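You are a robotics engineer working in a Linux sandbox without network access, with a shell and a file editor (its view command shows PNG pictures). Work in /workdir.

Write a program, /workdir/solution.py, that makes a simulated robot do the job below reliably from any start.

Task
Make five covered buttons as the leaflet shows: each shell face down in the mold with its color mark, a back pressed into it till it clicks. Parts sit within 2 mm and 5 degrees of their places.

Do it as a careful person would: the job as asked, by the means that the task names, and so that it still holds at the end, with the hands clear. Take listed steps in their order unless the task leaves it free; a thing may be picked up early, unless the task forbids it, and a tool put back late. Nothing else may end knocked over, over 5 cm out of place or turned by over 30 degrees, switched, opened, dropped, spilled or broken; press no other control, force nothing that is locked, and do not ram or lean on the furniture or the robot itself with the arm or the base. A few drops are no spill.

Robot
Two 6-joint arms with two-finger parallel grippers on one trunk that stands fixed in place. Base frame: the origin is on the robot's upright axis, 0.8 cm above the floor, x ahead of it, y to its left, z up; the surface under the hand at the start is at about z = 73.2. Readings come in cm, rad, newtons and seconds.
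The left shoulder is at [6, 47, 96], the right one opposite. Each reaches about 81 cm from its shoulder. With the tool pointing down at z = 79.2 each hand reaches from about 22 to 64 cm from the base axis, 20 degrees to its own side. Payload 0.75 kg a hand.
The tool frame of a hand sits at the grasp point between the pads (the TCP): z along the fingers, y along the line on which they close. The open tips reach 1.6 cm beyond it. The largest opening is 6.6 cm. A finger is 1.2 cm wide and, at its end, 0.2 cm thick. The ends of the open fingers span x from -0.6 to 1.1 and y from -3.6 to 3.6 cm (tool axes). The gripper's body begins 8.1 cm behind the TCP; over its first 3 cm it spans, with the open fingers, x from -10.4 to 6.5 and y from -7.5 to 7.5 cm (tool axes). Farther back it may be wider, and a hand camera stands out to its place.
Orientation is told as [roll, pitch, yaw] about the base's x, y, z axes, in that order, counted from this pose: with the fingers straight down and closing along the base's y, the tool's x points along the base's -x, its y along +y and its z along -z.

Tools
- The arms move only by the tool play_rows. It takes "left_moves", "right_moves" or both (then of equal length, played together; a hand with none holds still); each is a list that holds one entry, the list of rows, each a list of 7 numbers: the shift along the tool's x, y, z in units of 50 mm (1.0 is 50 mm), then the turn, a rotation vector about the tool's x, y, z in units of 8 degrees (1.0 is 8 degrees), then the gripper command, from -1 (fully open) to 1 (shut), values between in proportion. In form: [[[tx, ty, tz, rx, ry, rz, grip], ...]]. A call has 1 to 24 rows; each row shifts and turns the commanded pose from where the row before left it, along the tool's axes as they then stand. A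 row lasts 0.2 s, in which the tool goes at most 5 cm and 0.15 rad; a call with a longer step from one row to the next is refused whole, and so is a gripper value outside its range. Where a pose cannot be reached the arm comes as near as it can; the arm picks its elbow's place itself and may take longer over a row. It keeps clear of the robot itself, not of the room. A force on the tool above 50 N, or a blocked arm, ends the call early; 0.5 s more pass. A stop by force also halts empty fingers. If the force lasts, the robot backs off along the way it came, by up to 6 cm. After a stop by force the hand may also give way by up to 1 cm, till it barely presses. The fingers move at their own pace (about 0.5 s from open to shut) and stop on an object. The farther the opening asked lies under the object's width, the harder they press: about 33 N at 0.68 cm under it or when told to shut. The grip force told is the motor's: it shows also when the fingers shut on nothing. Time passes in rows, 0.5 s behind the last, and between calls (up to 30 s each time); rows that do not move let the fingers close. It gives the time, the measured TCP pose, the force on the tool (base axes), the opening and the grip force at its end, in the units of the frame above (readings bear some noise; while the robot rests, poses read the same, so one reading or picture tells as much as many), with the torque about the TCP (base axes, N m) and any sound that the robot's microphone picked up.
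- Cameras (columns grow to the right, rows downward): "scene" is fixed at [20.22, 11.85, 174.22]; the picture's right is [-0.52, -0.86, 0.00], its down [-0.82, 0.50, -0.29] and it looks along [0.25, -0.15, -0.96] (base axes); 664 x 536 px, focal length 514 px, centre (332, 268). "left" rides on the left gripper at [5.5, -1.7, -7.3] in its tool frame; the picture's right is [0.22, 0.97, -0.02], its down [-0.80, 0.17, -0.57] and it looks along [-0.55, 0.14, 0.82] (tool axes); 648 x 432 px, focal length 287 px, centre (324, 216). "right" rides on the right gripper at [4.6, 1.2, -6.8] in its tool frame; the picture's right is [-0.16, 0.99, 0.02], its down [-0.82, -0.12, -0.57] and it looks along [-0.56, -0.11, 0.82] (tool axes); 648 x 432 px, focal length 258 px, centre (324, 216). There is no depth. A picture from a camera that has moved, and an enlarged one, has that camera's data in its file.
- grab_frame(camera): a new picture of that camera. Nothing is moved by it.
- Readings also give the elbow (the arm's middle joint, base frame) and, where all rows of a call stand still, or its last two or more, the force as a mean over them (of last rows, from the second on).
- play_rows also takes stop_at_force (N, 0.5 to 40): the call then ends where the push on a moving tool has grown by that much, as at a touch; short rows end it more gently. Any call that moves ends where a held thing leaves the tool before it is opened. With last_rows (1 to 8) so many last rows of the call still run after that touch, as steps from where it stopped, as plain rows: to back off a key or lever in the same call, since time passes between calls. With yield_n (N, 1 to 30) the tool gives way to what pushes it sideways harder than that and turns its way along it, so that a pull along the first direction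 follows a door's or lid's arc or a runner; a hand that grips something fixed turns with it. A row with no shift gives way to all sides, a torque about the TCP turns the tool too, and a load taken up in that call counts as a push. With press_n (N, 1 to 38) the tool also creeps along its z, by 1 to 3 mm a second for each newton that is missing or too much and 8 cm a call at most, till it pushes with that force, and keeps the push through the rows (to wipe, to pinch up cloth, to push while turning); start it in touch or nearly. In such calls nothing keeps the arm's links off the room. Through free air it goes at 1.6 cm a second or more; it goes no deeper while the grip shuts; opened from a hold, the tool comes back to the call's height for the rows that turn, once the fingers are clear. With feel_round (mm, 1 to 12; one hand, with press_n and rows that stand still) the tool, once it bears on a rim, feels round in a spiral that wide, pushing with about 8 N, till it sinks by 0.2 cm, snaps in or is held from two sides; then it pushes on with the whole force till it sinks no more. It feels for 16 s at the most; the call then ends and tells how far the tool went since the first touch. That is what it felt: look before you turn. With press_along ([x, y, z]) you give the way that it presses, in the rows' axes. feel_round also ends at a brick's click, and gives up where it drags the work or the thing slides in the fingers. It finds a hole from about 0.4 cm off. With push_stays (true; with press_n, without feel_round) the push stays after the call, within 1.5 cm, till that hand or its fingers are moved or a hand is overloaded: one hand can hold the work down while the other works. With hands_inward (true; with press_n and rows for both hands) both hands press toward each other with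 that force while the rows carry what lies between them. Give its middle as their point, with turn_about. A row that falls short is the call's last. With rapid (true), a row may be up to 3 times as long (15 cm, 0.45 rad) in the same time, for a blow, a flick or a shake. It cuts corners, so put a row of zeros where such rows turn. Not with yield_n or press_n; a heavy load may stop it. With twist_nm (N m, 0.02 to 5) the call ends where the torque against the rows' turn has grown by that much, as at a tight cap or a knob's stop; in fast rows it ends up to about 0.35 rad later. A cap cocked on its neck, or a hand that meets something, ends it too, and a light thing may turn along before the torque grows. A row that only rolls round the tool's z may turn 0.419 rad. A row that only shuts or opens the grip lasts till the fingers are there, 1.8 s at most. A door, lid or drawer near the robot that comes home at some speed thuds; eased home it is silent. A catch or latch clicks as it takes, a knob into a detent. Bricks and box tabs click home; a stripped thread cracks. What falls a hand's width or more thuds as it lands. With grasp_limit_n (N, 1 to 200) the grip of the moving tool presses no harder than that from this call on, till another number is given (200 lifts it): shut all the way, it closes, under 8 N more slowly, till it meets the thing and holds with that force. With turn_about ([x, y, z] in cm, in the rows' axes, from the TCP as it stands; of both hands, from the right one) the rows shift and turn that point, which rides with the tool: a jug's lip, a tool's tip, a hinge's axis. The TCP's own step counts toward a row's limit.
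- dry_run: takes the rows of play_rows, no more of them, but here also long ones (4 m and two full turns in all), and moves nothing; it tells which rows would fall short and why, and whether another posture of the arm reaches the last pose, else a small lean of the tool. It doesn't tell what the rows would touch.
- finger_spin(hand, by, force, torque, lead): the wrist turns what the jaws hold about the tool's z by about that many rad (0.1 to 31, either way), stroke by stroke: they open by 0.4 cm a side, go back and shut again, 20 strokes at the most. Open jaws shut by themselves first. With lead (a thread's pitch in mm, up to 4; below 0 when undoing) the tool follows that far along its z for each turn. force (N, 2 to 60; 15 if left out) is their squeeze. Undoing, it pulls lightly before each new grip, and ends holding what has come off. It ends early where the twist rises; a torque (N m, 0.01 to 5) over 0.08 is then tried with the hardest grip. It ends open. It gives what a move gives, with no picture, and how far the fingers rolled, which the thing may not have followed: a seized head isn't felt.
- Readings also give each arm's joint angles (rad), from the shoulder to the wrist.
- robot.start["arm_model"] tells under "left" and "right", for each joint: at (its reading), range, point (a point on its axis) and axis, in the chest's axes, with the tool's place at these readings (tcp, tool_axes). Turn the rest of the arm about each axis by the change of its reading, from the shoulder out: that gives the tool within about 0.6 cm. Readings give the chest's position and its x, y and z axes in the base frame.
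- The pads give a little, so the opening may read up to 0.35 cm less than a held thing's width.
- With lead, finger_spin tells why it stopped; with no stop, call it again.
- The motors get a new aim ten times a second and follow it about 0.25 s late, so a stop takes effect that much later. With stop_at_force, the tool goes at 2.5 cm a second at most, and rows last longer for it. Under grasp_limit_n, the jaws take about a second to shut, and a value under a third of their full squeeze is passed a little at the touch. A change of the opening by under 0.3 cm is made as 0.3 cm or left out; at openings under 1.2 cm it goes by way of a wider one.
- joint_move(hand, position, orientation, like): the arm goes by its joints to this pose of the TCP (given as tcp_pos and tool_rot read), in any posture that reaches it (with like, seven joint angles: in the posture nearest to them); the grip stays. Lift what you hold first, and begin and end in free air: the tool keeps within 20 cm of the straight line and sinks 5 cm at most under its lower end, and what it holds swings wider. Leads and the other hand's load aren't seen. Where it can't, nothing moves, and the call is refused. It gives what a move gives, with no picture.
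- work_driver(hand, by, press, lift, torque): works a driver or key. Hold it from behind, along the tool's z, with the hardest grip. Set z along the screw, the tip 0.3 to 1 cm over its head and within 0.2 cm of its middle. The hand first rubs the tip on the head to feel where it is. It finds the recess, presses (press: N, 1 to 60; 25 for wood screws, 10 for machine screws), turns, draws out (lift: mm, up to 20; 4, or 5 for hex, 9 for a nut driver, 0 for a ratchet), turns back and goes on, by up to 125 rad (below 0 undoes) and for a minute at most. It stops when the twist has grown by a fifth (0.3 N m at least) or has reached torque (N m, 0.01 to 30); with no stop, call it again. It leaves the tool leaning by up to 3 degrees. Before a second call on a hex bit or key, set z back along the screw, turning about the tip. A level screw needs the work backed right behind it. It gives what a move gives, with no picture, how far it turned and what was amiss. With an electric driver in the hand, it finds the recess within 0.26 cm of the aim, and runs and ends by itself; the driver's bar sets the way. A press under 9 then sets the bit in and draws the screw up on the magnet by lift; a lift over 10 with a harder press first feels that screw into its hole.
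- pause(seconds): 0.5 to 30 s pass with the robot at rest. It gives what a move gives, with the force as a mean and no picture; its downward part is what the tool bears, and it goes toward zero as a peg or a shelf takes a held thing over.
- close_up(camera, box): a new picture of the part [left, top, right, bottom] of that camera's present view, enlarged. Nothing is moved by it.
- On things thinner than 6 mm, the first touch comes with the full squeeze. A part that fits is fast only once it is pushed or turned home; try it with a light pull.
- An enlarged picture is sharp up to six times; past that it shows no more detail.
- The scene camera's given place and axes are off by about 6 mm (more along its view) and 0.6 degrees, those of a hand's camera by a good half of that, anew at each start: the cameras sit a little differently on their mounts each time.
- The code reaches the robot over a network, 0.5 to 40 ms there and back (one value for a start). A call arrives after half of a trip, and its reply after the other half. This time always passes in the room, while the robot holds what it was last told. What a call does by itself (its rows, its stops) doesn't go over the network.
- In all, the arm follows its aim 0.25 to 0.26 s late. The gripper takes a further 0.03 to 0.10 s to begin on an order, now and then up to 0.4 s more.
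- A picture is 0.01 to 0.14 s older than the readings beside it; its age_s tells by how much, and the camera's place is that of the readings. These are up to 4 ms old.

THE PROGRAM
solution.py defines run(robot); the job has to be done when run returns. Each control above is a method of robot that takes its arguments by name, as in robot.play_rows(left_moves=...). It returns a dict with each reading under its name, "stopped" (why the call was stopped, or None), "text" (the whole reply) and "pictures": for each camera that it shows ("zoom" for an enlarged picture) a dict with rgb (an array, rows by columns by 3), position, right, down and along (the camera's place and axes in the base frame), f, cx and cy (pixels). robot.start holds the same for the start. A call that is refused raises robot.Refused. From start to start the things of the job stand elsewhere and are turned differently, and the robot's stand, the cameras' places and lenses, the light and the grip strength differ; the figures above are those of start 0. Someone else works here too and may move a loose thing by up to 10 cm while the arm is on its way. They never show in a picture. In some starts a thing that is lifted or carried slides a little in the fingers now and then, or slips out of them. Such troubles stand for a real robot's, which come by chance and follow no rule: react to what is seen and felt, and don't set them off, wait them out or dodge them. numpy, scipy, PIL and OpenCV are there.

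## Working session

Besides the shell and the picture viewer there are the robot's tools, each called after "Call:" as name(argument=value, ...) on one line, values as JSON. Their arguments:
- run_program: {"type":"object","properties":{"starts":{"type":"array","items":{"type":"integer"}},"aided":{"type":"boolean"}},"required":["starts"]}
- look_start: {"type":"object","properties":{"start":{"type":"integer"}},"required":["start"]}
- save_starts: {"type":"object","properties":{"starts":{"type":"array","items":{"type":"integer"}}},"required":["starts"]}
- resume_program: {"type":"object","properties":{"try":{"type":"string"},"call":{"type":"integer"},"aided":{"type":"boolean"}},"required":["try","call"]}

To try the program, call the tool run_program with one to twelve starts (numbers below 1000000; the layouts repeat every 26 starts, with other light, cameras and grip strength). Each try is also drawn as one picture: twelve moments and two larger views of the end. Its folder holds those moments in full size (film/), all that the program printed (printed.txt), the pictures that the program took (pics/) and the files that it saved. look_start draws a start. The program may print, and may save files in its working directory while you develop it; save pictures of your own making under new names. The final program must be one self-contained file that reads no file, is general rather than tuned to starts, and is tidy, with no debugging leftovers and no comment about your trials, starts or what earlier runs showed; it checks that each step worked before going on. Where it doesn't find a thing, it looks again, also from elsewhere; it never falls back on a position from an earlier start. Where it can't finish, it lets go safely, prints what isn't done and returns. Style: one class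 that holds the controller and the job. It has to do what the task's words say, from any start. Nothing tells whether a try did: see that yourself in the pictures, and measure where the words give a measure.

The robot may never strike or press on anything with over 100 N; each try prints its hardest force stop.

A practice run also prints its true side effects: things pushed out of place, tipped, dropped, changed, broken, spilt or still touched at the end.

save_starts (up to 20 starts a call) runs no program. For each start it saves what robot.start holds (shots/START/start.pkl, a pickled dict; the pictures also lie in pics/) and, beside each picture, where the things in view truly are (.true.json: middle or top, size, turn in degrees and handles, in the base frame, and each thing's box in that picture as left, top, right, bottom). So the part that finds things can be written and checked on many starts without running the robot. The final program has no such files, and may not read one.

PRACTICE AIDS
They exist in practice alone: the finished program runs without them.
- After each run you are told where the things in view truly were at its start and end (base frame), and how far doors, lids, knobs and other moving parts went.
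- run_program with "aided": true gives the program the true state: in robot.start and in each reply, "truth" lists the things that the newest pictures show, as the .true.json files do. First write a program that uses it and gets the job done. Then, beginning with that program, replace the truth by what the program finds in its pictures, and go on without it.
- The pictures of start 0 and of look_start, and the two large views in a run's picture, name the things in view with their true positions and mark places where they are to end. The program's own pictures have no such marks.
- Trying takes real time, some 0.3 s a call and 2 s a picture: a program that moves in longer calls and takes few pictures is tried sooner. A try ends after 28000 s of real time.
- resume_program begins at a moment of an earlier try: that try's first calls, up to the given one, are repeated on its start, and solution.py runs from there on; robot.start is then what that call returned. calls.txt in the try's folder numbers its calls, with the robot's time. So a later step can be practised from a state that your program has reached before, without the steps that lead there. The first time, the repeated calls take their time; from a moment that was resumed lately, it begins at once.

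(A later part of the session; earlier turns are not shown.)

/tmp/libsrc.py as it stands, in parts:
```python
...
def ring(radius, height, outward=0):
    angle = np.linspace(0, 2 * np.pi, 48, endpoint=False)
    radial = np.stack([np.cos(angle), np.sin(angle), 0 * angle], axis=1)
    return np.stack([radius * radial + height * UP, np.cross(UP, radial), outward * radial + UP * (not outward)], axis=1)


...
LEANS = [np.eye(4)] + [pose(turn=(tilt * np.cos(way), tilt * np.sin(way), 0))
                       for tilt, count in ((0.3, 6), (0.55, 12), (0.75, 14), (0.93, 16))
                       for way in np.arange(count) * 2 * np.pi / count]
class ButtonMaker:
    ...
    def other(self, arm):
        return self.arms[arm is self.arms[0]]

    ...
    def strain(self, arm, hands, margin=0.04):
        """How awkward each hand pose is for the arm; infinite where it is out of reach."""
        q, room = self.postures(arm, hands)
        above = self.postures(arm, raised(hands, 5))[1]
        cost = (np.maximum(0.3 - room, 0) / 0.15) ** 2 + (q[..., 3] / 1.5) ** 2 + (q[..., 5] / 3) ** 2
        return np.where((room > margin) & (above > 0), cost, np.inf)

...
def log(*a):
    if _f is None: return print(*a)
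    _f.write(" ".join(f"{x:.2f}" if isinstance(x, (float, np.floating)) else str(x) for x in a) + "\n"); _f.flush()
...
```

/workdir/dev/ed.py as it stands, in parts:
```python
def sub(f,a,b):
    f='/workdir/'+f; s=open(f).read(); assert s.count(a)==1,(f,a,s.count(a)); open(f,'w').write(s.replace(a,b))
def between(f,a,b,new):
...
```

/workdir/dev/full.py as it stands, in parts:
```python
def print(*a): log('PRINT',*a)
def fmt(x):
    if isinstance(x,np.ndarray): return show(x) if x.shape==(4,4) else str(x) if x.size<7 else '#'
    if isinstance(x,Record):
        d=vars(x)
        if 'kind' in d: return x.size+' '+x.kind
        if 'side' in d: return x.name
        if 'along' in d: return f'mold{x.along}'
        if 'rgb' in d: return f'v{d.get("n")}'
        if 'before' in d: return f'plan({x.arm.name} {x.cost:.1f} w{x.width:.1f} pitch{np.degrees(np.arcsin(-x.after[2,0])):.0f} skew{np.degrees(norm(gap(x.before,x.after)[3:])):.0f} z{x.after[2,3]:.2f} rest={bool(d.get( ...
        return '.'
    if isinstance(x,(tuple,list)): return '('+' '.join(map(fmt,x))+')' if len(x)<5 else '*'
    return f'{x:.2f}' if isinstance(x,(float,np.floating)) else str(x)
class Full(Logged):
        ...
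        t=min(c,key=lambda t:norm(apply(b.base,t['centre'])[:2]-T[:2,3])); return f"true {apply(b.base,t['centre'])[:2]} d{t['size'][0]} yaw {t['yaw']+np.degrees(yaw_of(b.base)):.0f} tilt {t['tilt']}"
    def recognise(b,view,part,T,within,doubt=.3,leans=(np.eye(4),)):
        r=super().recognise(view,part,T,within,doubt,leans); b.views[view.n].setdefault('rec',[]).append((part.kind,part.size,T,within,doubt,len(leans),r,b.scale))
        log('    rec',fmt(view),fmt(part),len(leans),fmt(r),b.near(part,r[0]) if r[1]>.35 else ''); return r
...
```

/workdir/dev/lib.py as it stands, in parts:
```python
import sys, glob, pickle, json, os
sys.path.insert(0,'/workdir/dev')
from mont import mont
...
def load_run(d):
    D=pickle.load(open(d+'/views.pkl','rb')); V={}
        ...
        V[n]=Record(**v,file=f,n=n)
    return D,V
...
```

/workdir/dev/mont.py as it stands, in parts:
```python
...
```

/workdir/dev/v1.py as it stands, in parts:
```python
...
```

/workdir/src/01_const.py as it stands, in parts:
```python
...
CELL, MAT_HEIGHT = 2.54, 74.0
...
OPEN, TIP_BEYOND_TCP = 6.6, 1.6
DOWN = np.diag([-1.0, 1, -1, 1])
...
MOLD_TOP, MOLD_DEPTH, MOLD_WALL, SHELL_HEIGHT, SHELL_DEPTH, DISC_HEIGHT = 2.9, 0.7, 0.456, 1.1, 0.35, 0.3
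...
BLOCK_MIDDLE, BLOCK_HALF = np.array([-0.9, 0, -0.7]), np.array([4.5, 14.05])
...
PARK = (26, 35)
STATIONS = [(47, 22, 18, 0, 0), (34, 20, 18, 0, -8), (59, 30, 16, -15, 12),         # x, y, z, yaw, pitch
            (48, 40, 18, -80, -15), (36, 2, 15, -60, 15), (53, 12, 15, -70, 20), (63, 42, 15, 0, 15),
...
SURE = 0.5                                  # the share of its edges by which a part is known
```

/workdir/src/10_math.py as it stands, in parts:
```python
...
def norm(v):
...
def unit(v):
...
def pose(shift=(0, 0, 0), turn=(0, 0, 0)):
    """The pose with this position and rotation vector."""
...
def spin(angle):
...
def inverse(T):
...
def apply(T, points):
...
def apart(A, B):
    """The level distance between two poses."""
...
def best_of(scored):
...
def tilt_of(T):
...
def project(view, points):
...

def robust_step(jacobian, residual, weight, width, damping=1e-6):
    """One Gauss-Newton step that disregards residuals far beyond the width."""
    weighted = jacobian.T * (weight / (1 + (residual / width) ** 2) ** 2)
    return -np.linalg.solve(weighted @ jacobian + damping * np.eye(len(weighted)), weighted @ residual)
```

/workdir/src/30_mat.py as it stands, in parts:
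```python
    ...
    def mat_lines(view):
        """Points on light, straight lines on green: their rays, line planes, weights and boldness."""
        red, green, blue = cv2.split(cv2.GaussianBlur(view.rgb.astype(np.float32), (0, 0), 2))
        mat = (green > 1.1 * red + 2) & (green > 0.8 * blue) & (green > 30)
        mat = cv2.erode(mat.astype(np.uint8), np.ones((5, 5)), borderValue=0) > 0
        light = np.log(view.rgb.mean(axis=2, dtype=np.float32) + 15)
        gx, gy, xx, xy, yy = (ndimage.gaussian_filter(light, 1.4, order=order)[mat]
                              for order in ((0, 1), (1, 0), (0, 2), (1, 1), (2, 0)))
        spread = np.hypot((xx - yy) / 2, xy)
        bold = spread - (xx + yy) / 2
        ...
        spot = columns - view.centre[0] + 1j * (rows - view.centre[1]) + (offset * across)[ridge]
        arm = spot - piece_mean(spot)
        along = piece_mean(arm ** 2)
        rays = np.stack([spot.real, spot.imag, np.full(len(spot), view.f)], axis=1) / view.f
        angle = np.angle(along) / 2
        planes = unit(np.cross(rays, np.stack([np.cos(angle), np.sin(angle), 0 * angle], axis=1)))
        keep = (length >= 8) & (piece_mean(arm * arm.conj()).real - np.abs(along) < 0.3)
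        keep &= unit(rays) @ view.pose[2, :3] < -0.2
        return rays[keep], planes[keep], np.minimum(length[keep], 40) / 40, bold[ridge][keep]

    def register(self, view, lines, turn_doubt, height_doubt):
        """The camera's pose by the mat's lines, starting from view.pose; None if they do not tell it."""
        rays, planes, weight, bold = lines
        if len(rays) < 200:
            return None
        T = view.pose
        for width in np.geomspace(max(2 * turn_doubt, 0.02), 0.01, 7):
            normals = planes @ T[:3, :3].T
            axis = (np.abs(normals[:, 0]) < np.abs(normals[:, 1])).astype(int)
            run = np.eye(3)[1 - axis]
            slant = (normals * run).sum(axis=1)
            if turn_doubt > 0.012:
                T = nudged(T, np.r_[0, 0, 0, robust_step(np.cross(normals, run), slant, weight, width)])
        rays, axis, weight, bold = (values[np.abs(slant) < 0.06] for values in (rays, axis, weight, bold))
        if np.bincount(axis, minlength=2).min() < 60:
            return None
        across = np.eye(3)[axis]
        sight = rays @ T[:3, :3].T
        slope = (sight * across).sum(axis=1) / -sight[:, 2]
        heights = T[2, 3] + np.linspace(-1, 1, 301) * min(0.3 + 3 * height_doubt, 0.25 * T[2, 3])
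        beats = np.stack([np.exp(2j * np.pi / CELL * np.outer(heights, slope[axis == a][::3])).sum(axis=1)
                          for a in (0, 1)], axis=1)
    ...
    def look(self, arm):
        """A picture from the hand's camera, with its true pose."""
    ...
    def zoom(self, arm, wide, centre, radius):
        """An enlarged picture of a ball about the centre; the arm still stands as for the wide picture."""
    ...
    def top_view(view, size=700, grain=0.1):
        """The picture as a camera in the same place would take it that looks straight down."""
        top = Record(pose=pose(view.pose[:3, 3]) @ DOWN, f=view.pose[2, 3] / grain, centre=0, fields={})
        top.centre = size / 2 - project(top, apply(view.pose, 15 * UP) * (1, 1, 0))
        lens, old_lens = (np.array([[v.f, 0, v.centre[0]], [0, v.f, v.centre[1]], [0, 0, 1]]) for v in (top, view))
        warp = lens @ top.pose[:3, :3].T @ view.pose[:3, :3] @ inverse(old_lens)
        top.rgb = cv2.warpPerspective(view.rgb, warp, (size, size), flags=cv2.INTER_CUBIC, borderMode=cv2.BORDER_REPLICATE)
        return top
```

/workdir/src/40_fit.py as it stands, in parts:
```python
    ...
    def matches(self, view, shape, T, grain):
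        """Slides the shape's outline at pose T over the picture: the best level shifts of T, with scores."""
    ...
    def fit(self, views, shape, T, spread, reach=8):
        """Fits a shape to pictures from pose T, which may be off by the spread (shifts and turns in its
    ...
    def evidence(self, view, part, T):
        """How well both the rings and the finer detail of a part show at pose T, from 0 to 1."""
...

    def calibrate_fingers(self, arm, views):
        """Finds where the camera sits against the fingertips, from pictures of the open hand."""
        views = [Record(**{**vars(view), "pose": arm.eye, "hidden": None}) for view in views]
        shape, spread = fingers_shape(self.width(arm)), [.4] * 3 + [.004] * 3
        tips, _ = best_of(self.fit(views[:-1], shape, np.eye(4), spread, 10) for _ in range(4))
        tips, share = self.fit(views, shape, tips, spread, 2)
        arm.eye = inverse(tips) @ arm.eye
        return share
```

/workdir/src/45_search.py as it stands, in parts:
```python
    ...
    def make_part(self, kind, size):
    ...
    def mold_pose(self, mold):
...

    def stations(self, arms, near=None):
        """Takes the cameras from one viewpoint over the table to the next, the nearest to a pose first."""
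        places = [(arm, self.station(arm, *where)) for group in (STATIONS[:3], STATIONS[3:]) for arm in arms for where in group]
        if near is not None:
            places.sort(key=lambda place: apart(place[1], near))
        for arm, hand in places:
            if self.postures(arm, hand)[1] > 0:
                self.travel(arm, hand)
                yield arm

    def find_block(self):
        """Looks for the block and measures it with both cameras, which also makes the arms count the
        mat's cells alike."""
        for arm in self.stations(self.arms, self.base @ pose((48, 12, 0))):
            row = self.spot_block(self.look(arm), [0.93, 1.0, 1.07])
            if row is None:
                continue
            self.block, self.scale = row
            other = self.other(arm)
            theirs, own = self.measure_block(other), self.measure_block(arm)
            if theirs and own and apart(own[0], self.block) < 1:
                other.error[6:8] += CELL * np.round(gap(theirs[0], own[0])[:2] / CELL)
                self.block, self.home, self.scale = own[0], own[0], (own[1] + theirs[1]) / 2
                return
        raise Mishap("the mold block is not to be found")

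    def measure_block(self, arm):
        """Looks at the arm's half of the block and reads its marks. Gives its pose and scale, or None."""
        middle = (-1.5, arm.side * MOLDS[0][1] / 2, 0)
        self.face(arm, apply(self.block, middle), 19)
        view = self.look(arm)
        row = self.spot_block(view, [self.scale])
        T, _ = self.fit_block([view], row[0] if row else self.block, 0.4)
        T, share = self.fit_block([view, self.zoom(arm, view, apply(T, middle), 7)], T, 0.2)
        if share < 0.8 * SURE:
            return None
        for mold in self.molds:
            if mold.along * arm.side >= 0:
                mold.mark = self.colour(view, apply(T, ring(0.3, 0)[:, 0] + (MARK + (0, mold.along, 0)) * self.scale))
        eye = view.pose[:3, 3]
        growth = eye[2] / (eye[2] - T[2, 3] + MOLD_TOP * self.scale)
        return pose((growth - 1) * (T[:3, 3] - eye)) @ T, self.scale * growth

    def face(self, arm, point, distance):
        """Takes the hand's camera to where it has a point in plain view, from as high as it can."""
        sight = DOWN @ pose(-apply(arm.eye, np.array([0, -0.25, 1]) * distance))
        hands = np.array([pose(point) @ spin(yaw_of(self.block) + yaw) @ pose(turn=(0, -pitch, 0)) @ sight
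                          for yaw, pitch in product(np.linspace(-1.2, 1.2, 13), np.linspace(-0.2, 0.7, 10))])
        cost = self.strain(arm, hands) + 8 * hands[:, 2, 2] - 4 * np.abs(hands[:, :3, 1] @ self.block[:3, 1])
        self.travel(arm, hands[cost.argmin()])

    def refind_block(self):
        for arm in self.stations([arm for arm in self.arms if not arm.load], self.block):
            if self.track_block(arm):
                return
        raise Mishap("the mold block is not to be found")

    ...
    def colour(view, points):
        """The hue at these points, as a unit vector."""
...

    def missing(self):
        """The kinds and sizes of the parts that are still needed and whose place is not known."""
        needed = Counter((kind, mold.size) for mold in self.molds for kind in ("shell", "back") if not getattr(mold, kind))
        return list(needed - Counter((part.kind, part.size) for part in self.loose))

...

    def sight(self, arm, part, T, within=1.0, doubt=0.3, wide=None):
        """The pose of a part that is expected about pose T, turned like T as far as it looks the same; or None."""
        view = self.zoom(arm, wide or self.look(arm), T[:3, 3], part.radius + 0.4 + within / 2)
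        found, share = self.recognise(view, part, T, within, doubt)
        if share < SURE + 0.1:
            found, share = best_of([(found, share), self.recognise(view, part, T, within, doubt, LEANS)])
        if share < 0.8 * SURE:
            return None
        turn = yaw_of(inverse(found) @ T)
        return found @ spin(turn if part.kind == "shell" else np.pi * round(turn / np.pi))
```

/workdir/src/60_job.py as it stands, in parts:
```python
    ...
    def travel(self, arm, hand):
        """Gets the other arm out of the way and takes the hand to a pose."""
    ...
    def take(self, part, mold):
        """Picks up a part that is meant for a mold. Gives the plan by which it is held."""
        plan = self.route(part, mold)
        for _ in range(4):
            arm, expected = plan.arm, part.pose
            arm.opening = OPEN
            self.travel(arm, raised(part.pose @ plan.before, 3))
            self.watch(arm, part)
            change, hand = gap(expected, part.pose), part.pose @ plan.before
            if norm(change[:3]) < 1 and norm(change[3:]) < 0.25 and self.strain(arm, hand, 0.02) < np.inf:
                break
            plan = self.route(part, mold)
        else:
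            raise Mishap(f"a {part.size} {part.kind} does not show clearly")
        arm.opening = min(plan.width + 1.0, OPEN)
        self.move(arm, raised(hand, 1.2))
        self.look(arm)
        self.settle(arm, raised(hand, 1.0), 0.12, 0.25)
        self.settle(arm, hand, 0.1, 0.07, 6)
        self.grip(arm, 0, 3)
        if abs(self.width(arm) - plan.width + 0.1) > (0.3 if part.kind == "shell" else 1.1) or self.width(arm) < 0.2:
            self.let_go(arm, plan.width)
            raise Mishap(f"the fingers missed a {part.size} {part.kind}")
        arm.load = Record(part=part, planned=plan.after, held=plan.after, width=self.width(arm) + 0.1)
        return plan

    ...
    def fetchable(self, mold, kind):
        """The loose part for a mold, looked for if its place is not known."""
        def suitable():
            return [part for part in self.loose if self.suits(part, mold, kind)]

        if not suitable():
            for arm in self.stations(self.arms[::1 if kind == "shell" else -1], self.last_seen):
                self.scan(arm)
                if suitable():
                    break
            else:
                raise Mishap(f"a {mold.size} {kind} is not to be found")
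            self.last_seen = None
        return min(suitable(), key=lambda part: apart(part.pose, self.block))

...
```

```bash
cd /workdir/dev && cat > /tmp/e.py <<'E'
import sys; sys.path.insert(0,'/workdir/dev')
from ed import *
between('src/01_const.py','STATIONS =','DETOUR','''VIEWPOINTS = [(5, 26, -80), (-7, 26, 0), (15, 27, -10), (-6, 5, -40), (9, 5, -70), (4, 38, 70), (-18, 16, -20)]
                                            # where the cameras look: ahead of and beside the block, yaw
''')
sub('src/30_mat.py','''their rays, line planes, weights and boldness."""''','''their rays, line planes and weights."""''')
sub('src/30_mat.py',' / 40, bold[ridge][keep]',' / 40')
sub('src/30_mat.py','rays, planes, weight, bold = lines','rays, planes, weight = lines')
sub('src/30_mat.py','rays, axis, weight, bold = (values[np.abs(slant) < 0.06] for values in (rays, axis, weight, bold))','rays, axis, weight = (values[np.abs(slant) < 0.06] for values in (rays, axis, weight))')
sub('src/30_mat.py','''        return top
''','''        top.seen = cv2.warpPerspective(1 - view.hidden, warp, (size, size)).astype(np.float32)
        return top
''')
between('src/40_fit.py','    def recognise','    def calibrate_fingers','''    def recognise(self, view, part, T, within, doubt=0.3, leans=LEANS[:1]):
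        """Finds a part within so many cm of pose T, leaning by one of the leans from it and turned anyhow."""
        toward = view.pose[:3, 3] - T[:3, 3]
        facing = [T] + [T @ lean for lean in leans[1:] if (T @ lean)[:3, 2] @ unit(toward) > 0.4]
        guesses = [match for start in facing
                   for match in [m for m in self.matches(view, part.rings, start, 0.05) if apart(m[0], T) < within][:3]]
        guesses.sort(key=lambda match: -match[1])
        reach, spread, fits = 1 + 0.06 * view.f / norm(toward), [doubt] * 3 + [0.12, 0.12, part.turns[1]], [(T, 0.0)]
        for guess, score in guesses[:6]:
            if fits[-1][1] > SURE + 0.15 or score < min(0.35, 0.8 * guesses[0][1]):
                break
            found, _ = best_of(self.fit([view], part.shape, guess @ spin(turn), spread, reach) for turn in part.turns)
            fits.append((found, self.evidence(view, part, found)))
        return best_of(fits)

''')
between('src/45_search.py','    def stations','    def find_block','''    def survey(self, arms, near):
        """Takes the cameras from one viewpoint over the table to the next, the nearest to a pose first."""
        places = [(arm, self.home @ pose((x, arm.side * y, -2)) @ spin(arm.side * np.radians(yaw)))
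                  for arm in arms for x, y, yaw in VIEWPOINTS]
        for arm, place in sorted(places, key=lambda entry: apart(entry[1], near)):
            arm.opening = 1.3
            if self.face(arm, place, 27):
                yield arm

    def face(self, arm, place, distance):
        """Takes the hand's camera to where it has a place in plain view, from as high as it can. False if it cannot."""
        sight = DOWN @ pose(-apply(arm.eye, np.array([0, -0.25, 1]) * distance))
        hands = np.array([place @ spin(yaw) @ pose(turn=(0, -pitch, 0)) @ sight
                          for yaw, pitch in product(np.linspace(-1.4, 1.4, 15), np.linspace(-0.2, 0.7, 10))])
        cost = self.strain(arm, hands) + 8 * hands[:, 2, 2] - 4 * hands[:, :3, 1] @ place[:3, 1]
        if cost.min() < np.inf:
            self.travel(arm, hands[cost.argmin()])
        return cost.min() < np.inf

''')
sub('src/45_search.py','''        for arm in self.stations(self.arms, self.base @ pose((48, 12, 0))):''','''        self.home = self.base @ pose((50, 0, MAT_HEIGHT + MOLD_TOP))
        for arm in self.survey(self.arms, self.home @ pose((0, 3, 0))):''')
sub('src/45_search.py','''        self.face(arm, apply(self.block, middle), 19)
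''','''        arm.opening = OPEN
        self.face(arm, self.block @ pose(middle), 19) or self.face(arm, self.block @ pose(middle), 30)
''')
between('src/45_search.py','    def face(self, arm, point','    def refind_block','')
sub('src/45_search.py','self.stations([arm','self.survey([arm')
between('src/45_search.py','    def missing','    def sight','''    def missing(self, kind):
        """The sizes of the shells or backs that are still needed and whose place is not known."""
        needed = Counter(mold.size for mold in self.molds if not getattr(mold, kind))
        return list(needed - Counter(part.size for part in self.loose if part.kind == kind))

    def blobs(self, view):
        """A top view that is bright where something small stands out from plain ground."""
        top = self.top_view(view, 350, 0.2)
        odd = np.abs(np.log((top.rgb + 15.0) / (cv2.medianBlur(top.rgb, 45) + 15.0))).max(axis=2)
        odd = np.minimum(cv2.blur(odd, (2, 2)) / 0.3, 1) * top.seen
        solid = cv2.morphologyEx(odd, cv2.MORPH_OPEN, cv2.getStructuringElement(cv2.MORPH_ELLIPSE, (7, 7)))
        around = cv2.GaussianBlur(solid, (0, 0), 20) / (cv2.GaussianBlur(top.seen, (0, 0), 20) + 0.01)
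        return cv2.resize(np.maximum(cv2.GaussianBlur(solid, (0, 0), 4) - around, 0.25 * top.seen), None, fx=2, fy=2)

    def scan(self, arm, kind, enough):
        """Adds the missing shells or backs that the hand's camera shows to the loose parts."""
        view, guesses, tried = self.look(arm), [], []
        top, blobs = self.top_view(view), self.blobs(view)
        for size in self.missing(kind):
            part = self.make_part(kind, size)
            below = pose((*view.pose[:2, 3], part.foot + 0.8))
            for lean in LEANS:
                if lean[1, 2] < 1e-6 and not 0 < tilt_of(lean) < 0.4:
                    guesses += [(score * blobs[tuple(project(top, T[:3, 3])[::-1].astype(int))], T)
                                for T, score in self.matches(top, part.rings, below @ lean, 0.1)]
        for score, T in sorted(guesses, key=lambda guess: -guess[0]):
            if score < (0.29 if enough() else 0.15) or len(tried) > 7 or not self.missing(kind):
                break
            known = [(part.pose, part.radius) for part in self.loose] + [(place, 1.8) for place in tried]
            known += [(self.mold_pose(mold), 2) for mold in self.molds if getattr(mold, kind) or not self.disturbed]
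            if all(apart(along_sight(view, T, place[2, 3]), place) > radius for place, radius in known):
                tried.append(T)
                self.identify(self.zoom(arm, view, T[:3, 3], 3.2), kind, T)

    def over_block(self, T):
        return np.all(np.abs(apply(inverse(self.block), T[:3, 3]) / self.scale - BLOCK_MIDDLE)[:2] < BLOCK_HALF)

    def identify(self, view, kind, T):
        """Adds the missing part that shows about pose T, if there is one, to the loose parts."""
        if self.over_block(along_sight(view, T, MOLD_TOP)):
            T = along_sight(view, T, T[2, 3] + 1.8)
        parts = [self.make_part(kind, size) for size in self.missing(kind)]
        for leans, needed in ((LEANS[:1], SURE + 0.12), (LEANS, SURE)):
            (part, found), share = best_of(((part, found), share) for part in parts
                                           for found, share in [self.recognise(view, part, T, 1.5, 1.0, leans)])
            if share > needed:
                part.pose, part.colour = found, self.colour(view, apply(found, ring(part.radius - 0.2, -0.05)[:, 0]))
                if not self.is_drawing(view, part) and all(apart(other.pose, found) > 1.5 for other in self.loose):
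                    self.loose.append(part)
                return

    def is_drawing(self, view, part):
        """Whether a supposed part is a picture on the leaflet: behind the block, amid thin dark lines."""
        light = cv2.GaussianBlur(view.rgb.mean(axis=2), (0, 0), 1) + 15
        ink = cv2.morphologyEx(light, cv2.MORPH_CLOSE, np.ones((7, 7))) > 1.3 * light
        radii = norm(np.dstack(np.indices(ink.shape)[::-1]) - project(view, part.pose[:3, 3]))
        radii *= norm(part.pose[:3, 3] - view.pose[:3, 3]) / (view.f * part.radius)
        return (inverse(self.home) @ part.pose)[0, 3] > 12 and ink[(radii > 1.2) & (radii < 3)].mean() > 0.015

''')
sub('src/10_math.py','def robust_step','''def along_sight(view, T, height):
    """An upright pose at this height that is seen in the same place as T."""
    eye = view.pose[:3, 3]
    return pose(eye + (T[:3, 3] - eye) * (height - eye[2]) / (T[2, 3] - eye[2]))


def robust_step''')
between('src/60_job.py','            for arm in self.stations(self.arms[::1','                if suitable():','''            tray = self.home @ pose((5, 26 if kind == "shell" else -26, 0))
            for arm in self.survey(self.arms, tray if self.last_seen is None else self.last_seen):
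                self.scan(arm, kind, suitable)
''')
E
python3 /tmp/e.py; sh build.sh dev/full.py
```

```text
(no output)
```

Call:
run_program(starts=[55], aided=true)

```text
start 55: the program ran to its end; ended at 788 s after 660 calls; force stops 0; side effects: none; picture: runs/020_start55/film.png
truly, at the start (base frame, cm): mold block middle [44.3, 3.9, 74.6], turned -82.0 degrees; button shell middle [46.4, 32.6, 75.3], turned -82.0 degrees; button shell middle [39.7, 24.2, 75.3], turned -82.0 degrees; button shell middle [54.3, 29.1, 75.3], turned -82.0 degrees; button shell middle [38.7, 31.6, 75.3], turned -82.0 degrees; button shell middle [47.4, 25.2, 75.3], turned -82.0 degrees; small button back middle [66.2, -17.0, 74.7], turned -67.0 degrees; medium button back middle [49.9, -30.1, 74.7], turned 116.0 degrees; large button back middle [62.2, -25.6, 74.7], turned -38.0 degrees; medium button back middle [41.9, -31.8, 74.5], turned 123.0 degrees; small button back middle [55.9, -28.7, 74.7], turned 131.0 degrees; shell board middle [46.3, 30.9, 73.9], turned -82.0 degrees; backs board middle [53.9, -21.8, 73.6], turned -89.0 degrees
truly, at the end (base frame, cm): mold block middle [44.3, 3.9, 74.6], turned -82.0 degrees; button shell middle [43.7, 15.1, 75.9], turned -101.0 degrees; button shell middle [44.3, 10.2, 75.9], turned -79.0 degrees; button shell middle [45.0, 4.0, 75.9], turned -116.0 degrees; button shell middle [45.9, -2.1, 75.9], turned -170.0 degrees; button shell middle [46.6, -7.2, 75.9], turned -61.0 degrees; small button back middle [43.7, 15.1, 76.7], turned -82.0 degrees; medium button back middle [44.3, 10.2, 76.7], turned -81.0 degrees; large button back middle [45.0, 4.0, 76.7], turned 97.0 degrees; medium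 button back middle [45.9, -2.1, 76.7], turned -83.0 degrees; small button back middle [46.6, -7.2, 76.7], turned -83.0 degrees; shell board middle [46.3, 30.9, 73.9], turned -82.0 degrees; folded yellow t-shirt middle [41.0, 59.5, 76.2], turned -81.0 degrees; folded yellow t-shirt middle [41.9, 60.0, 74.1], turned -84.0 degrees; backs board middle [53.9, -21.8, 73.6], turned -89.0 degrees
```

```bash
cd /workdir && grep -E "^[a-zA-Z]|route|SEATED" runs/020_start55/log.txt | grep -vE "^(take|seat_shell|press_back|set_down)" | cut -c1-150
```

```text
find_block n=22 t=29 cpu=2
complete n=32 t=43 cpu=4 mold11.2 shell
scan n=33 t=47 cpu=4 left shell <function ButtonMaker.fetchable.<locals>.suitable at 0x7fd6dbbebc40>
    route 37 small shell mold11.2 -> plan(left 1.4 w2.9 pitch5 skew0 z-0.45 rest=False)
  SEATED small shell mold11.2 [0.   0.06 0.04] yaw -0.0 tilt 0.0
complete n=72 t=85 cpu=17 mold-11.2 shell
    route 72 small shell mold-11.2 -> plan(left 3.3 w2.9 pitch35 skew0 z-0.21 rest=False)
PRINT Trying again: the fingers missed a small shell
    route 91 small shell mold-11.2 -> plan(left 3.3 w2.9 pitch35 skew0 z-0.21 rest=False)
PRINT Trying again: a small shell is not where it was
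scan n=97 t=115 cpu=18 left shell <function ButtonMaker.fetchable.<locals>.suitable at 0x7fd6c72abe20>
scan n=107 t=146 cpu=45 left shell <function ButtonMaker.fetchable.<locals>.suitable at 0x7fd6c72abe20>
    route 109 small shell mold-11.2 -> plan(left 3.4 w2.9 pitch35 skew0 z-0.21 rest=False)
PRINT Trying again: the fingers missed a small shell
    route 126 small shell mold-11.2 -> plan(left 3.4 w2.9 pitch35 skew0 z-0.21 rest=False)
PRINT Trying again: a small shell is not where it was
scan n=132 t=178 cpu=51 left shell <function ButtonMaker.fetchable.<locals>.suitable at 0x7fd6dbbebc40>
scan n=142 t=211 cpu=81 left shell <function ButtonMaker.fetchable.<locals>.suitable at 0x7fd6dbbebc40>
    route 144 small shell mold-11.2 -> plan(left 3.4 w2.9 pitch35 skew0 z-0.21 rest=False)
PRINT Trying again: the fingers missed a small shell
    route 161 small shell mold-11.2 -> plan(left 3.4 w2.9 pitch35 skew0 z-0.21 rest=False)
PRINT Trying again: a small shell is not where it was
scan n=167 t=242 cpu=87 left shell <function ButtonMaker.fetchable.<locals>.suitable at 0x7fd6dbbebc40>
    route 169 small shell mold-11.2 -> plan(left 3.8 w2.9 pitch35 skew0 z-0.21 rest=False)
    route 174 small shell mold-11.2 -> plan(left 3.3 w2.9 pitch35 skew0 z-0.21 rest=False)
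PRINT Trying again: the fingers missed a small shell
    route 192 small shell mold-11.2 -> plan(left 3.3 w2.9 pitch35 skew0 z-0.21 rest=False)
    route 195 small shell mold-11.2 -> plan(left 3.3 w2.9 pitch35 skew0 z-0.21 rest=False)
  SEATED small shell mold-11.2 [-0.09  0.05  0.01] yaw -0.1 tilt 0.0
complete n=223 t=301 cpu=98 mold11.2 back
scan n=226 t=309 cpu=98 right back <function ButtonMaker.fetchable.<locals>.suitable at 0x7fd6c73e05e0>
    route 231 small back mold11.2 -> plan(right 9.4 w1.3 pitch35 skew0 z0.48 rest=True)
    route 258 small back mold11.2 -> plan(left 1.1 w0.5 pitch5 skew0 z0.28 rest=False)
  SEATED small back mold11.2 [ 0.05 -0.05  0.09] yaw -89.8 tilt 0.0
complete n=294 t=385 cpu=120 mold-11.2 back
    route 294 small back mold-11.2 -> plan(right 1.4 w0.5 pitch10 skew0 z0.32 rest=False)
  SEATED small back mold-11.2 [ 0.01 -0.08  0.1 ] yaw 89.5 tilt 0.0
complete n=342 t=430 cpu=122 mold6.2 shell
scan n=345 t=436 cpu=122 left shell <function ButtonMaker.fetchable.<locals>.suitable at 0x7fd6dbbebc40>
scan n=350 t=448 cpu=131 left shell <function ButtonMaker.fetchable.<locals>.suitable at 0x7fd6dbbebc40>
scan n=357 t=465 cpu=146 left shell <function ButtonMaker.fetchable.<locals>.suitable at 0x7fd6dbbebc40>
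scan n=367 t=480 cpu=158 left shell <function ButtonMaker.fetchable.<locals>.suitable at 0x7fd6dbbebc40>
scan n=375 t=492 cpu=165 left shell <function ButtonMaker.fetchable.<locals>.suitable at 0x7fd6dbbebc40>
scan n=382 t=501 cpu=172 left shell <function ButtonMaker.fetchable.<locals>.suitable at 0x7fd6dbbebc40>
    route 384 medium shell mold6.2 -> plan(left 1.4 w3.8 pitch5 skew0 z-0.45 rest=False)
  SEATED medium shell mold6.2 [0.05 0.03 0.02] yaw 0.0 tilt 0.0
complete n=412 t=522 cpu=175 mold-6.2 shell
    route 412 medium shell mold-6.2 -> plan(left 2.3 w3.8 pitch20 skew0 z-0.33 rest=False)
  SEATED medium shell mold-6.2 [ 0.02 -0.02 -0.03] yaw -0.1 tilt 0.0
complete n=451 t=555 cpu=177 mold6.2 back
    route 451 medium back mold6.2 -> plan(right 6.4 w0.5 pitch-0 skew0 z0.25 rest=True)
    route 481 medium back mold6.2 -> plan(left 1.1 w0.5 pitch5 skew0 z0.28 rest=False)
  SEATED medium back mold6.2 [0.04 0.05 0.08] yaw -88.9 tilt 0.0
complete n=523 t=630 cpu=185 mold-6.2 back
scan n=526 t=637 cpu=185 right back <function ButtonMaker.fetchable.<locals>.suitable at 0x7fd6c7446b60>
scan n=534 t=655 cpu=200 right back <function ButtonMaker.fetchable.<locals>.suitable at 0x7fd6c7446b60>
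scan n=543 t=675 cpu=218 right back <function ButtonMaker.fetchable.<locals>.suitable at 0x7fd6c7446b60>
    route 545 medium back mold-6.2 -> plan(right 2.0 w0.5 pitch20 skew0 z0.39 rest=False)
  SEATED medium back mold-6.2 [-0.    0.02  0.06] yaw -90.0 tilt 0.0
complete n=581 t=712 cpu=223 mold0.0 shell
    route 581 large shell mold0.0 -> plan(left 1.5 w4.8 pitch10 skew0 z-0.41 rest=False)
  SEATED large shell mold0.0 [ 0.03 -0.02 -0.03] yaw 0.0 tilt 0.0
complete n=613 t=738 cpu=225 mold0.0 back
    route 613 large back mold0.0 -> plan(right 3.9 w0.5 pitch30 skew0 z0.45 rest=False)
  SEATED large back mold0.0 [-0.05 -0.06  0.05] yaw 89.6 tilt 0.0
END 0.99 [(True, True), (True, True), (True, True), (True, True), (True, True)]
```

View /workdir/runs/020_start55/film.png

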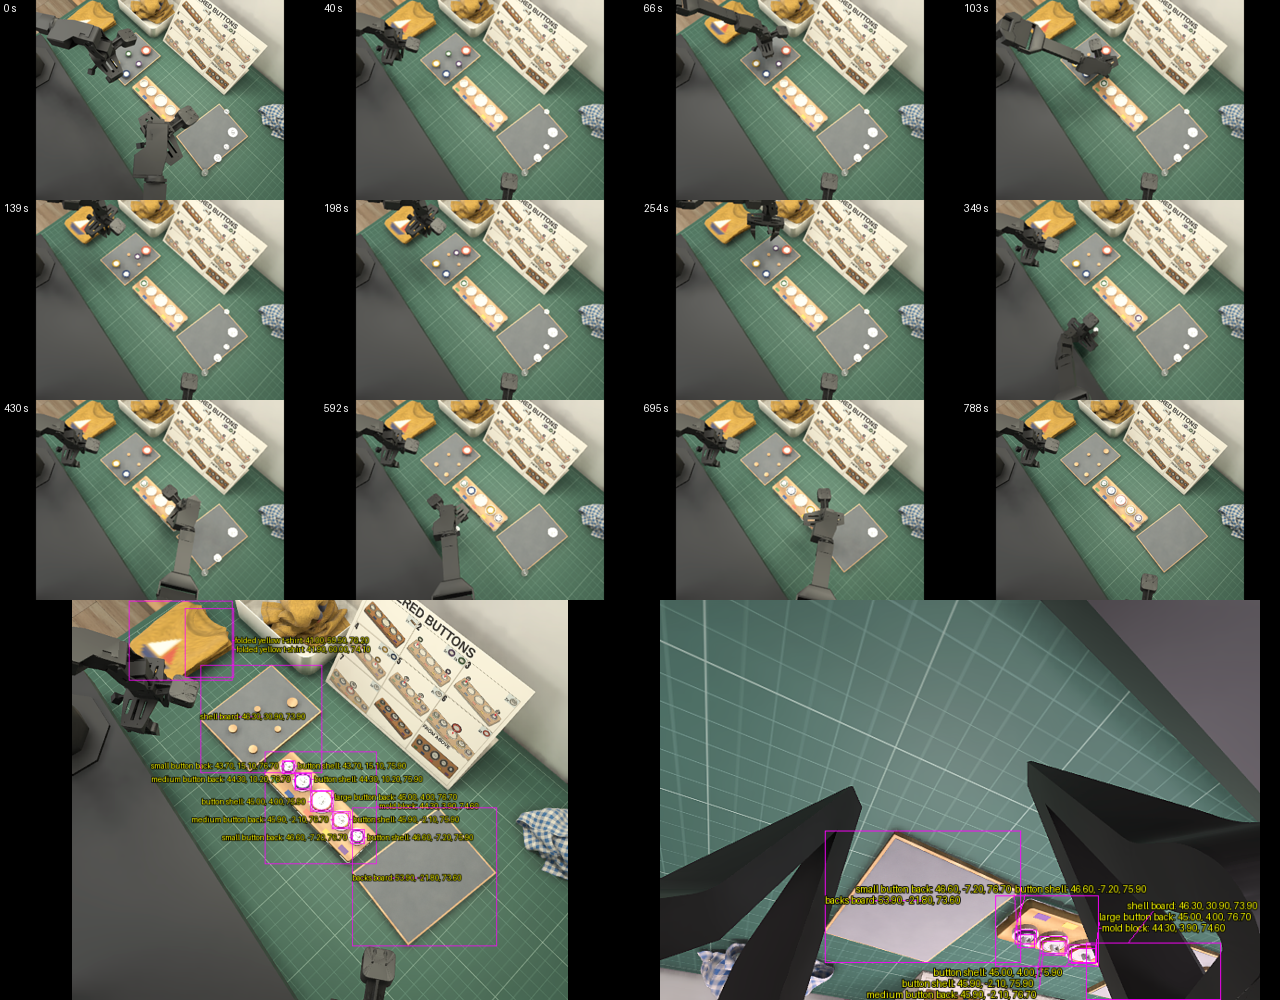

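```bash
cd /workdir && sed -i "s/    if isinstance(x,(tuple,list)): return/    if callable(x): return ''\n    if isinstance(x,(tuple,list)): return/" dev/full.py; sed 's/<function.*//' runs/020_start55/log.txt | awk '/^find_block/,/^scan n=107/' | cut -c1-150 | tr -s ' '; cd dev; python3 v1.py ../runs/020_start55 34,35,37 3
```

```text
find_block n=22 t=29 cpu=2
 look 24 left sure True [-0.07 0.01 0.12] [-0.1 0.01 -0.1 ]
 spot_block 24 v24 (0.93 1.00 1.07) -> ([45.58 -2.23 3.1 ] yaw -0.1 tilt 0.0 0.98)
 spot_block 27 v27 (0.98) -> ([45.62 -2.51 2.84] yaw 0.0 tilt 0.0 1.01)
 fit_block 27 (v27) 0.40 -> ([45.34 -2.65 3.39] yaw -0.0 tilt 0.0 0.62)
 fit_block 28 (v27 v28) 0.20 -> ([45.32 -2.68 3.38] yaw -0.0 tilt 0.0 0.61)
 colour [ 0.78 -0.19 -0.59]
 colour [ 0.53 0.27 -0.8 ]
 colour [ 0.18 -0.78 0.6 ]
 spot_block 31 v31 (0.98) -> ([45.36 -2.35 2.84] yaw -2.8 tilt 0.0 0.97)
 fit_block 31 (v31) 0.40 -> ([45.15 -2.56 3.04] yaw -0.2 tilt 0.0 0.53)
 fit_block 32 (v31 v32) 0.20 -> ([45.16 -2.54 2.95] yaw -0.4 tilt 0.0 0.48)
 colour [-0.38 0.82 -0.43]
 colour [-0.62 -0.15 0.77]
 colour [ 0.73 -0.04 -0.68]
complete n=32 t=43 cpu=4 mold11.2 shell
scan n=33 t=47 cpu=4 left shell 
 look 34 left sure True [ 0.14 -0.04 0.01] [-0.4 -0.14 0.08]
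 rec v35 small shell 1 ([42.1 25.24 2.09] yaw 23.1 tilt 28.8 0.18) 
 rec v35 medium shell 1 ([42.85 25.41 1.72] yaw 15.7 tilt 19.8 0.39) true [42.56 25.55] d3.8 yaw -90 tilt 0
 rec v35 large shell 1 ([42.92 24.88 1.15] yaw -4.3 tilt 28.9 0.25) 
 rec v35 small shell 49 ([43.14 25.22 2.29] yaw -3.7 tilt 11.5 0.23) 
 rec v35 medium shell 49 ([42.93 25.76 3.01] yaw 13.1 tilt 0.3 0.92) true [42.56 25.55] d3.8 yaw -90 tilt 0
 rec v35 large shell 49 ([42.6 25.51 1.18] yaw 5.8 tilt 20.0 0.28) 
 colour [ 0.54 0.26 -0.8 ]
 rec v36 small shell 1 ([50.91 25.33 1.41] yaw 8.3 tilt 27.5 0.45) true [50.32 25.5 ] d2.9 yaw -90 tilt 0
 rec v36 medium shell 1 ([50.58 25.44 1.07] yaw 14.7 tilt 28.8 0.28) 
 rec v36 large shell 1 ([50.93 25.53 1.56] yaw 13.3 tilt 30.4 0.16) 
 rec v36 small shell 49 ([50.59 25.76 3.03] yaw 5.3 tilt 0.3 0.89) true [50.32 25.5 ] d2.9 yaw -90 tilt 0
 rec v36 medium shell 49 ([50.56 25.39 1.09] yaw 14.2 tilt 31.6 0.30) 
 rec v36 large shell 49 ([50.77 24.97 0.79] yaw 4.3 tilt 46.7 0.25) 
 colour [-0.07 0.74 -0.67]
 rec v37 small shell 1 ([50.98 17.35 1.15] yaw 8.4 tilt 25.4 0.34) 
 rec v37 medium shell 1 ([51.02 17.46 2.06] yaw 25.4 tilt 33.2 0.27) 
 rec v37 large shell 1 ([50.79 18.01 2.16] yaw 12.9 tilt 34.3 0.19) 
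 rec v37 small shell 49 ([50.58 18.41 3.06] yaw 5.2 tilt 0.6 0.87) true [50.32 18.04] d2.9 yaw -90 tilt 0
 rec v37 medium shell 49 ([50.37 18.78 2.6 ] yaw -3.8 tilt 52.1 0.27) 
 rec v37 large shell 49 ([50.57 17.95 2.25] yaw 6.1 tilt 41.4 0.22) 
 colour [ 0.49 -0.81 0.32]
take n=37 t=47 cpu=15 small shell mold11.2
 route 37 small shell mold11.2 -> plan(left 1.4 w2.9 pitch5 skew0 z-0.45 rest=False)
 rec v41 small shell 1 ([50.57 25.65 2.89] yaw 33.0 tilt 0.7 0.90) true [50.32 25.5 ] d2.9 yaw -90 tilt 0
 settle 43 0 [ 0.04 -0.05 0.22] Fz 3.50
 settle 49 6 [ 0.02 -0.02 0.01] Fz -6.10
 grip 50 2.79 33.50
seat_shell n=50 t=69 cpu=16 left mold11.2
 fit_block 54 (v54) 0.25 -> ([45.54 -2.38 3.03] yaw -0.1 tilt 0.0 0.43)
 spot_block 54 v54 (0.99) -> ([54.1 16.16 2.88] yaw -37.3 tilt 0.0 1.00)
 fit_block 54 (v54) 0.40 -> ([53.74 16. 2.93] yaw -39.1 tilt 0.0 0.26)
 fit_block 55 (v54 v55) 0.08 -> ([45.55 -2.37 3. ] yaw -0.0 tilt 0.0 0.51)
 fit_block 55 (v55) 0.08 -> ([45.55 -2.37 3. ] yaw -0.0 tilt 0.0 0.58)
 rec v56 small shell 1 ([45.35 8.6 6.4 ] yaw -14.6 tilt 0.2 0.81) true [45.07 8.35] d2.9 yaw -110 tilt 0
 held [ 0. -0. 0.1] [ 0.23 0.28 -0. ]
 settle 62 4 [ 0.08 0.01 -0.07] Fz -5.50
 settle 66 4 [-0.05 0.06 -0.16] Fz -5.40
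 grip 67 3.90 0.00
 fit_block 70 (v70) 0.25 -> ([45.57 -2.38 3.02] yaw 0.0 tilt 0.0 0.68)
 rec v72 small shell 1 ([45.56 8.81 3.46] yaw 13.5 tilt 0.6 0.90) true [45.21 8.64] d2.9 yaw -110 tilt 0
 SEATED small shell mold11.2 [0. 0.06 0.04] yaw -0.0 tilt 0.0
complete n=72 t=85 cpu=17 mold-11.2 shell
take n=72 t=85 cpu=17 small shell mold-11.2
 route 72 small shell mold-11.2 -> plan(left 3.3 w2.9 pitch35 skew0 z-0.21 rest=False)
 look 76 left sure True [-0.08 -0.12 -0.07] [-0.13 0.04 0.05]
 rec v77 small shell 1 ([50.59 18.04 2.85] yaw 5.2 tilt 0.7 0.77) true [50.32 18.04] d2.9 yaw -90 tilt 0
 settle 81 2 [ 0.02 -0.05 0. ] Fz 2.20
 settle 87 6 [-0.1 0.08 -0.09] Fz -6.30
 grip 88 0.00 25.80
 grip 89 3.90 0.10
PRINT Trying again: the fingers missed a small shell
take n=91 t=105 cpu=17 small shell mold-11.2
 route 91 small shell mold-11.2 -> plan(left 3.3 w2.9 pitch35 skew0 z-0.21 rest=False)
 rec v94 small shell 1 ([50.41 16.69 3.03] yaw 20.8 tilt 2.6 0.10) 
 rec v94 small shell 49 ([50.48 16.54 2.89] yaw 21.0 tilt 59.4 0.12) 
PRINT Trying again: a small shell is not where it was
scan n=97 t=115 cpu=18 left shell 
 rec v99 medium shell 1 ([51.32 25.11 1.45] yaw 23.5 tilt 36.4 0.10) 
 rec v99 large shell 1 ([51.25 25.07 2.46] yaw -3.5 tilt 27.4 0.09) 
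 rec v99 small shell 1 ([50.82 25.33 1.6 ] yaw -2.2 tilt 38.6 0.13) 
 rec v99 medium shell 49 ([50.83 25.22 2.35] yaw -19.8 tilt 58.5 0.14) 
 rec v99 large shell 49 ([51.61 24.82 1.73] yaw -9.8 tilt 52.7 0.14) 
 rec v99 small shell 49 ([50.41 25.57 1.42] yaw 7.8 tilt 63.2 0.17) 
 rec v100 medium shell 1 ([51.16 18.01 2.33] yaw 18.3 tilt 45.2 0.09) 
 rec v100 large shell 1 ([51.49 17.36 1.81] yaw 8.9 tilt 41.0 0.09) 
 rec v100 small shell 1 ([50.86 17.83 1.42] yaw 4.9 tilt 45.5 0.16) 
 rec v100 medium shell 49 ([51.34 17.9 1.84] yaw -11.3 tilt 44.8 0.11) 
 rec v100 large shell 49 ([51.09 17.29 2.24] yaw 14.4 tilt 59.2 0.13) 
 rec v100 small shell 49 ([51.21 17.79 0.84] yaw 22.2 tilt 16.8 0.18) 
 rec v101 medium shell 1 ([70.15 22.16 1.89] yaw 0.0 tilt 53.3 0.00) 
 rec v101 large shell 1 ([70.15 22.16 1.89] yaw 0.0 tilt 53.3 0.00) 
 rec v101 small shell 1 ([70.15 22.16 1.89] yaw 0.0 tilt 53.3 0.00) 
 rec v101 medium shell 49 ([69. 22.2 2. ] yaw -25.1 tilt 40.2 0.19) 
 rec v101 large shell 49 ([69.64 22.18 1.8 ] yaw 12.0 tilt 28.2 0.19) 
 rec v101 small shell 49 ([70.15 22.16 1.89] yaw 0.0 tilt 53.3 0.00) 
 rec v102 medium shell 1 ([73.95 33.07 1.89] yaw -12.2 tilt 53.3 0.00) 
 rec v102 large shell 1 ([73.95 33.07 1.89] yaw -12.2 tilt 53.3 0.00) 
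 rec v102 small shell 1 ([73.95 33.07 1.89] yaw -12.2 tilt 53.3 0.00) 
 rec v102 medium shell 49 ([74.29 33.08 2.04] yaw -145.0 tilt 109.6 0.19) 
 rec v102 large shell 49 ([73.95 33.07 1.89] yaw -12.2 tilt 53.3 0.00) 
 rec v102 small shell 49 ([74.98 33.26 1.65] yaw -79.9 tilt 107.3 0.22) 
 rec v103 medium shell 1 ([63.53 36.58 1.89] yaw 0.0 tilt 53.3 0.00) 
 rec v103 large shell 1 ([63.53 36.58 1.89] yaw 0.0 tilt 53.3 0.00) 
 rec v103 small shell 1 ([63.27 36.83 2.03] yaw -5.5 tilt 57.0 0.11) 
 rec v103 medium shell 49 ([63.13 37.07 1.92] yaw 163.2 tilt 103.7 0.22) 
 rec v103 large shell 49 ([63.23 37.57 1.43] yaw -128.0 tilt 103.8 0.18) 
 rec v103 small shell 49 ([63.38 36.56 1.97] yaw 159.8 tilt 107.0 0.24) 
 rec v104 medium shell 1 ([63.53 29.76 1.89] yaw 0.0 tilt 53.3 0.00) 
 rec v104 large shell 1 ([63.53 29.76 1.89] yaw 0.0 tilt 53.3 0.00) 
 rec v104 small shell 1 ([61.87 29.53 2.61] yaw 10.9 tilt 55.1 0.11) 
 rec v104 medium shell 49 ([62.89 29.26 2.09] yaw 100.6 tilt 103.2 0.22) 
 rec v104 large shell 49 ([62.29 28.57 2.39] yaw 50.7 tilt 81.3 0.16) 
 rec v104 small shell 49 ([63.71 29.6 1.63] yaw 118.8 tilt 109.5 0.26) 
 rec v105 medium shell 1 ([63.53 34.14 1.89] yaw 0.0 tilt 53.3 0.00) 
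 rec v105 large shell 1 ([63.53 34.14 1.89] yaw 0.0 tilt 53.3 0.00) 
 rec v105 small shell 1 ([62.88 34.33 1.95] yaw 32.0 tilt 51.9 0.09) 
 rec v105 medium shell 49 ([63.13 33.64 1.83] yaw 101.3 tilt 104.3 0.22) 
 rec v105 large shell 49 ([63.13 33.25 2.04] yaw 163.1 tilt 106.9 0.18) 
 rec v105 small shell 49 ([63.34 34.43 2.05] yaw 116.7 tilt 111.6 0.21) 
 rec v106 medium shell 1 ([63.53 38.91 1.89] yaw 0.0 tilt 53.3 0.00) 
 rec v106 large shell 1 ([63.53 38.91 1.89] yaw 0.0 tilt 53.3 0.00) 
 rec v106 small shell 1 ([63.53 38.91 1.89] yaw 0.0 tilt 53.3 0.00) 
 rec v106 medium shell 49 ([63. 40.27 2.07] yaw 134.3 tilt 101.7 0.23) 
 rec v106 large shell 49 ([62.59 37.83 2.21] yaw 166.0 tilt 104.1 0.18) 
 rec v106 small shell 49 ([63.78 38.58 1.52] yaw -164.0 tilt 108.9 0.24) 
scan n=107 t=146 cpu=45 left shell 
```

```bash
cd /workdir/dev; python3 - <<'E'
import pickle
from lib import *
D,V=load_run('../runs/020_start55'); print([n for n in V if V[n].f<400 and (n<110 or 340<n<385 or 520<n<546)])
E
python3 v1.py ../runs/020_start55 31,34,93,94,98,108,346,351,358,527,535,544 4
```

```text
[1, 2, 5, 7, 9, 11, 15, 17, 19, 21, 24, 27, 31, 34, 40, 43, 54, 58, 70, 71, 76, 79, 93, 98, 108, 341, 346, 351, 358, 368, 376, 383, 521, 522, 527, 535, 544]
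```

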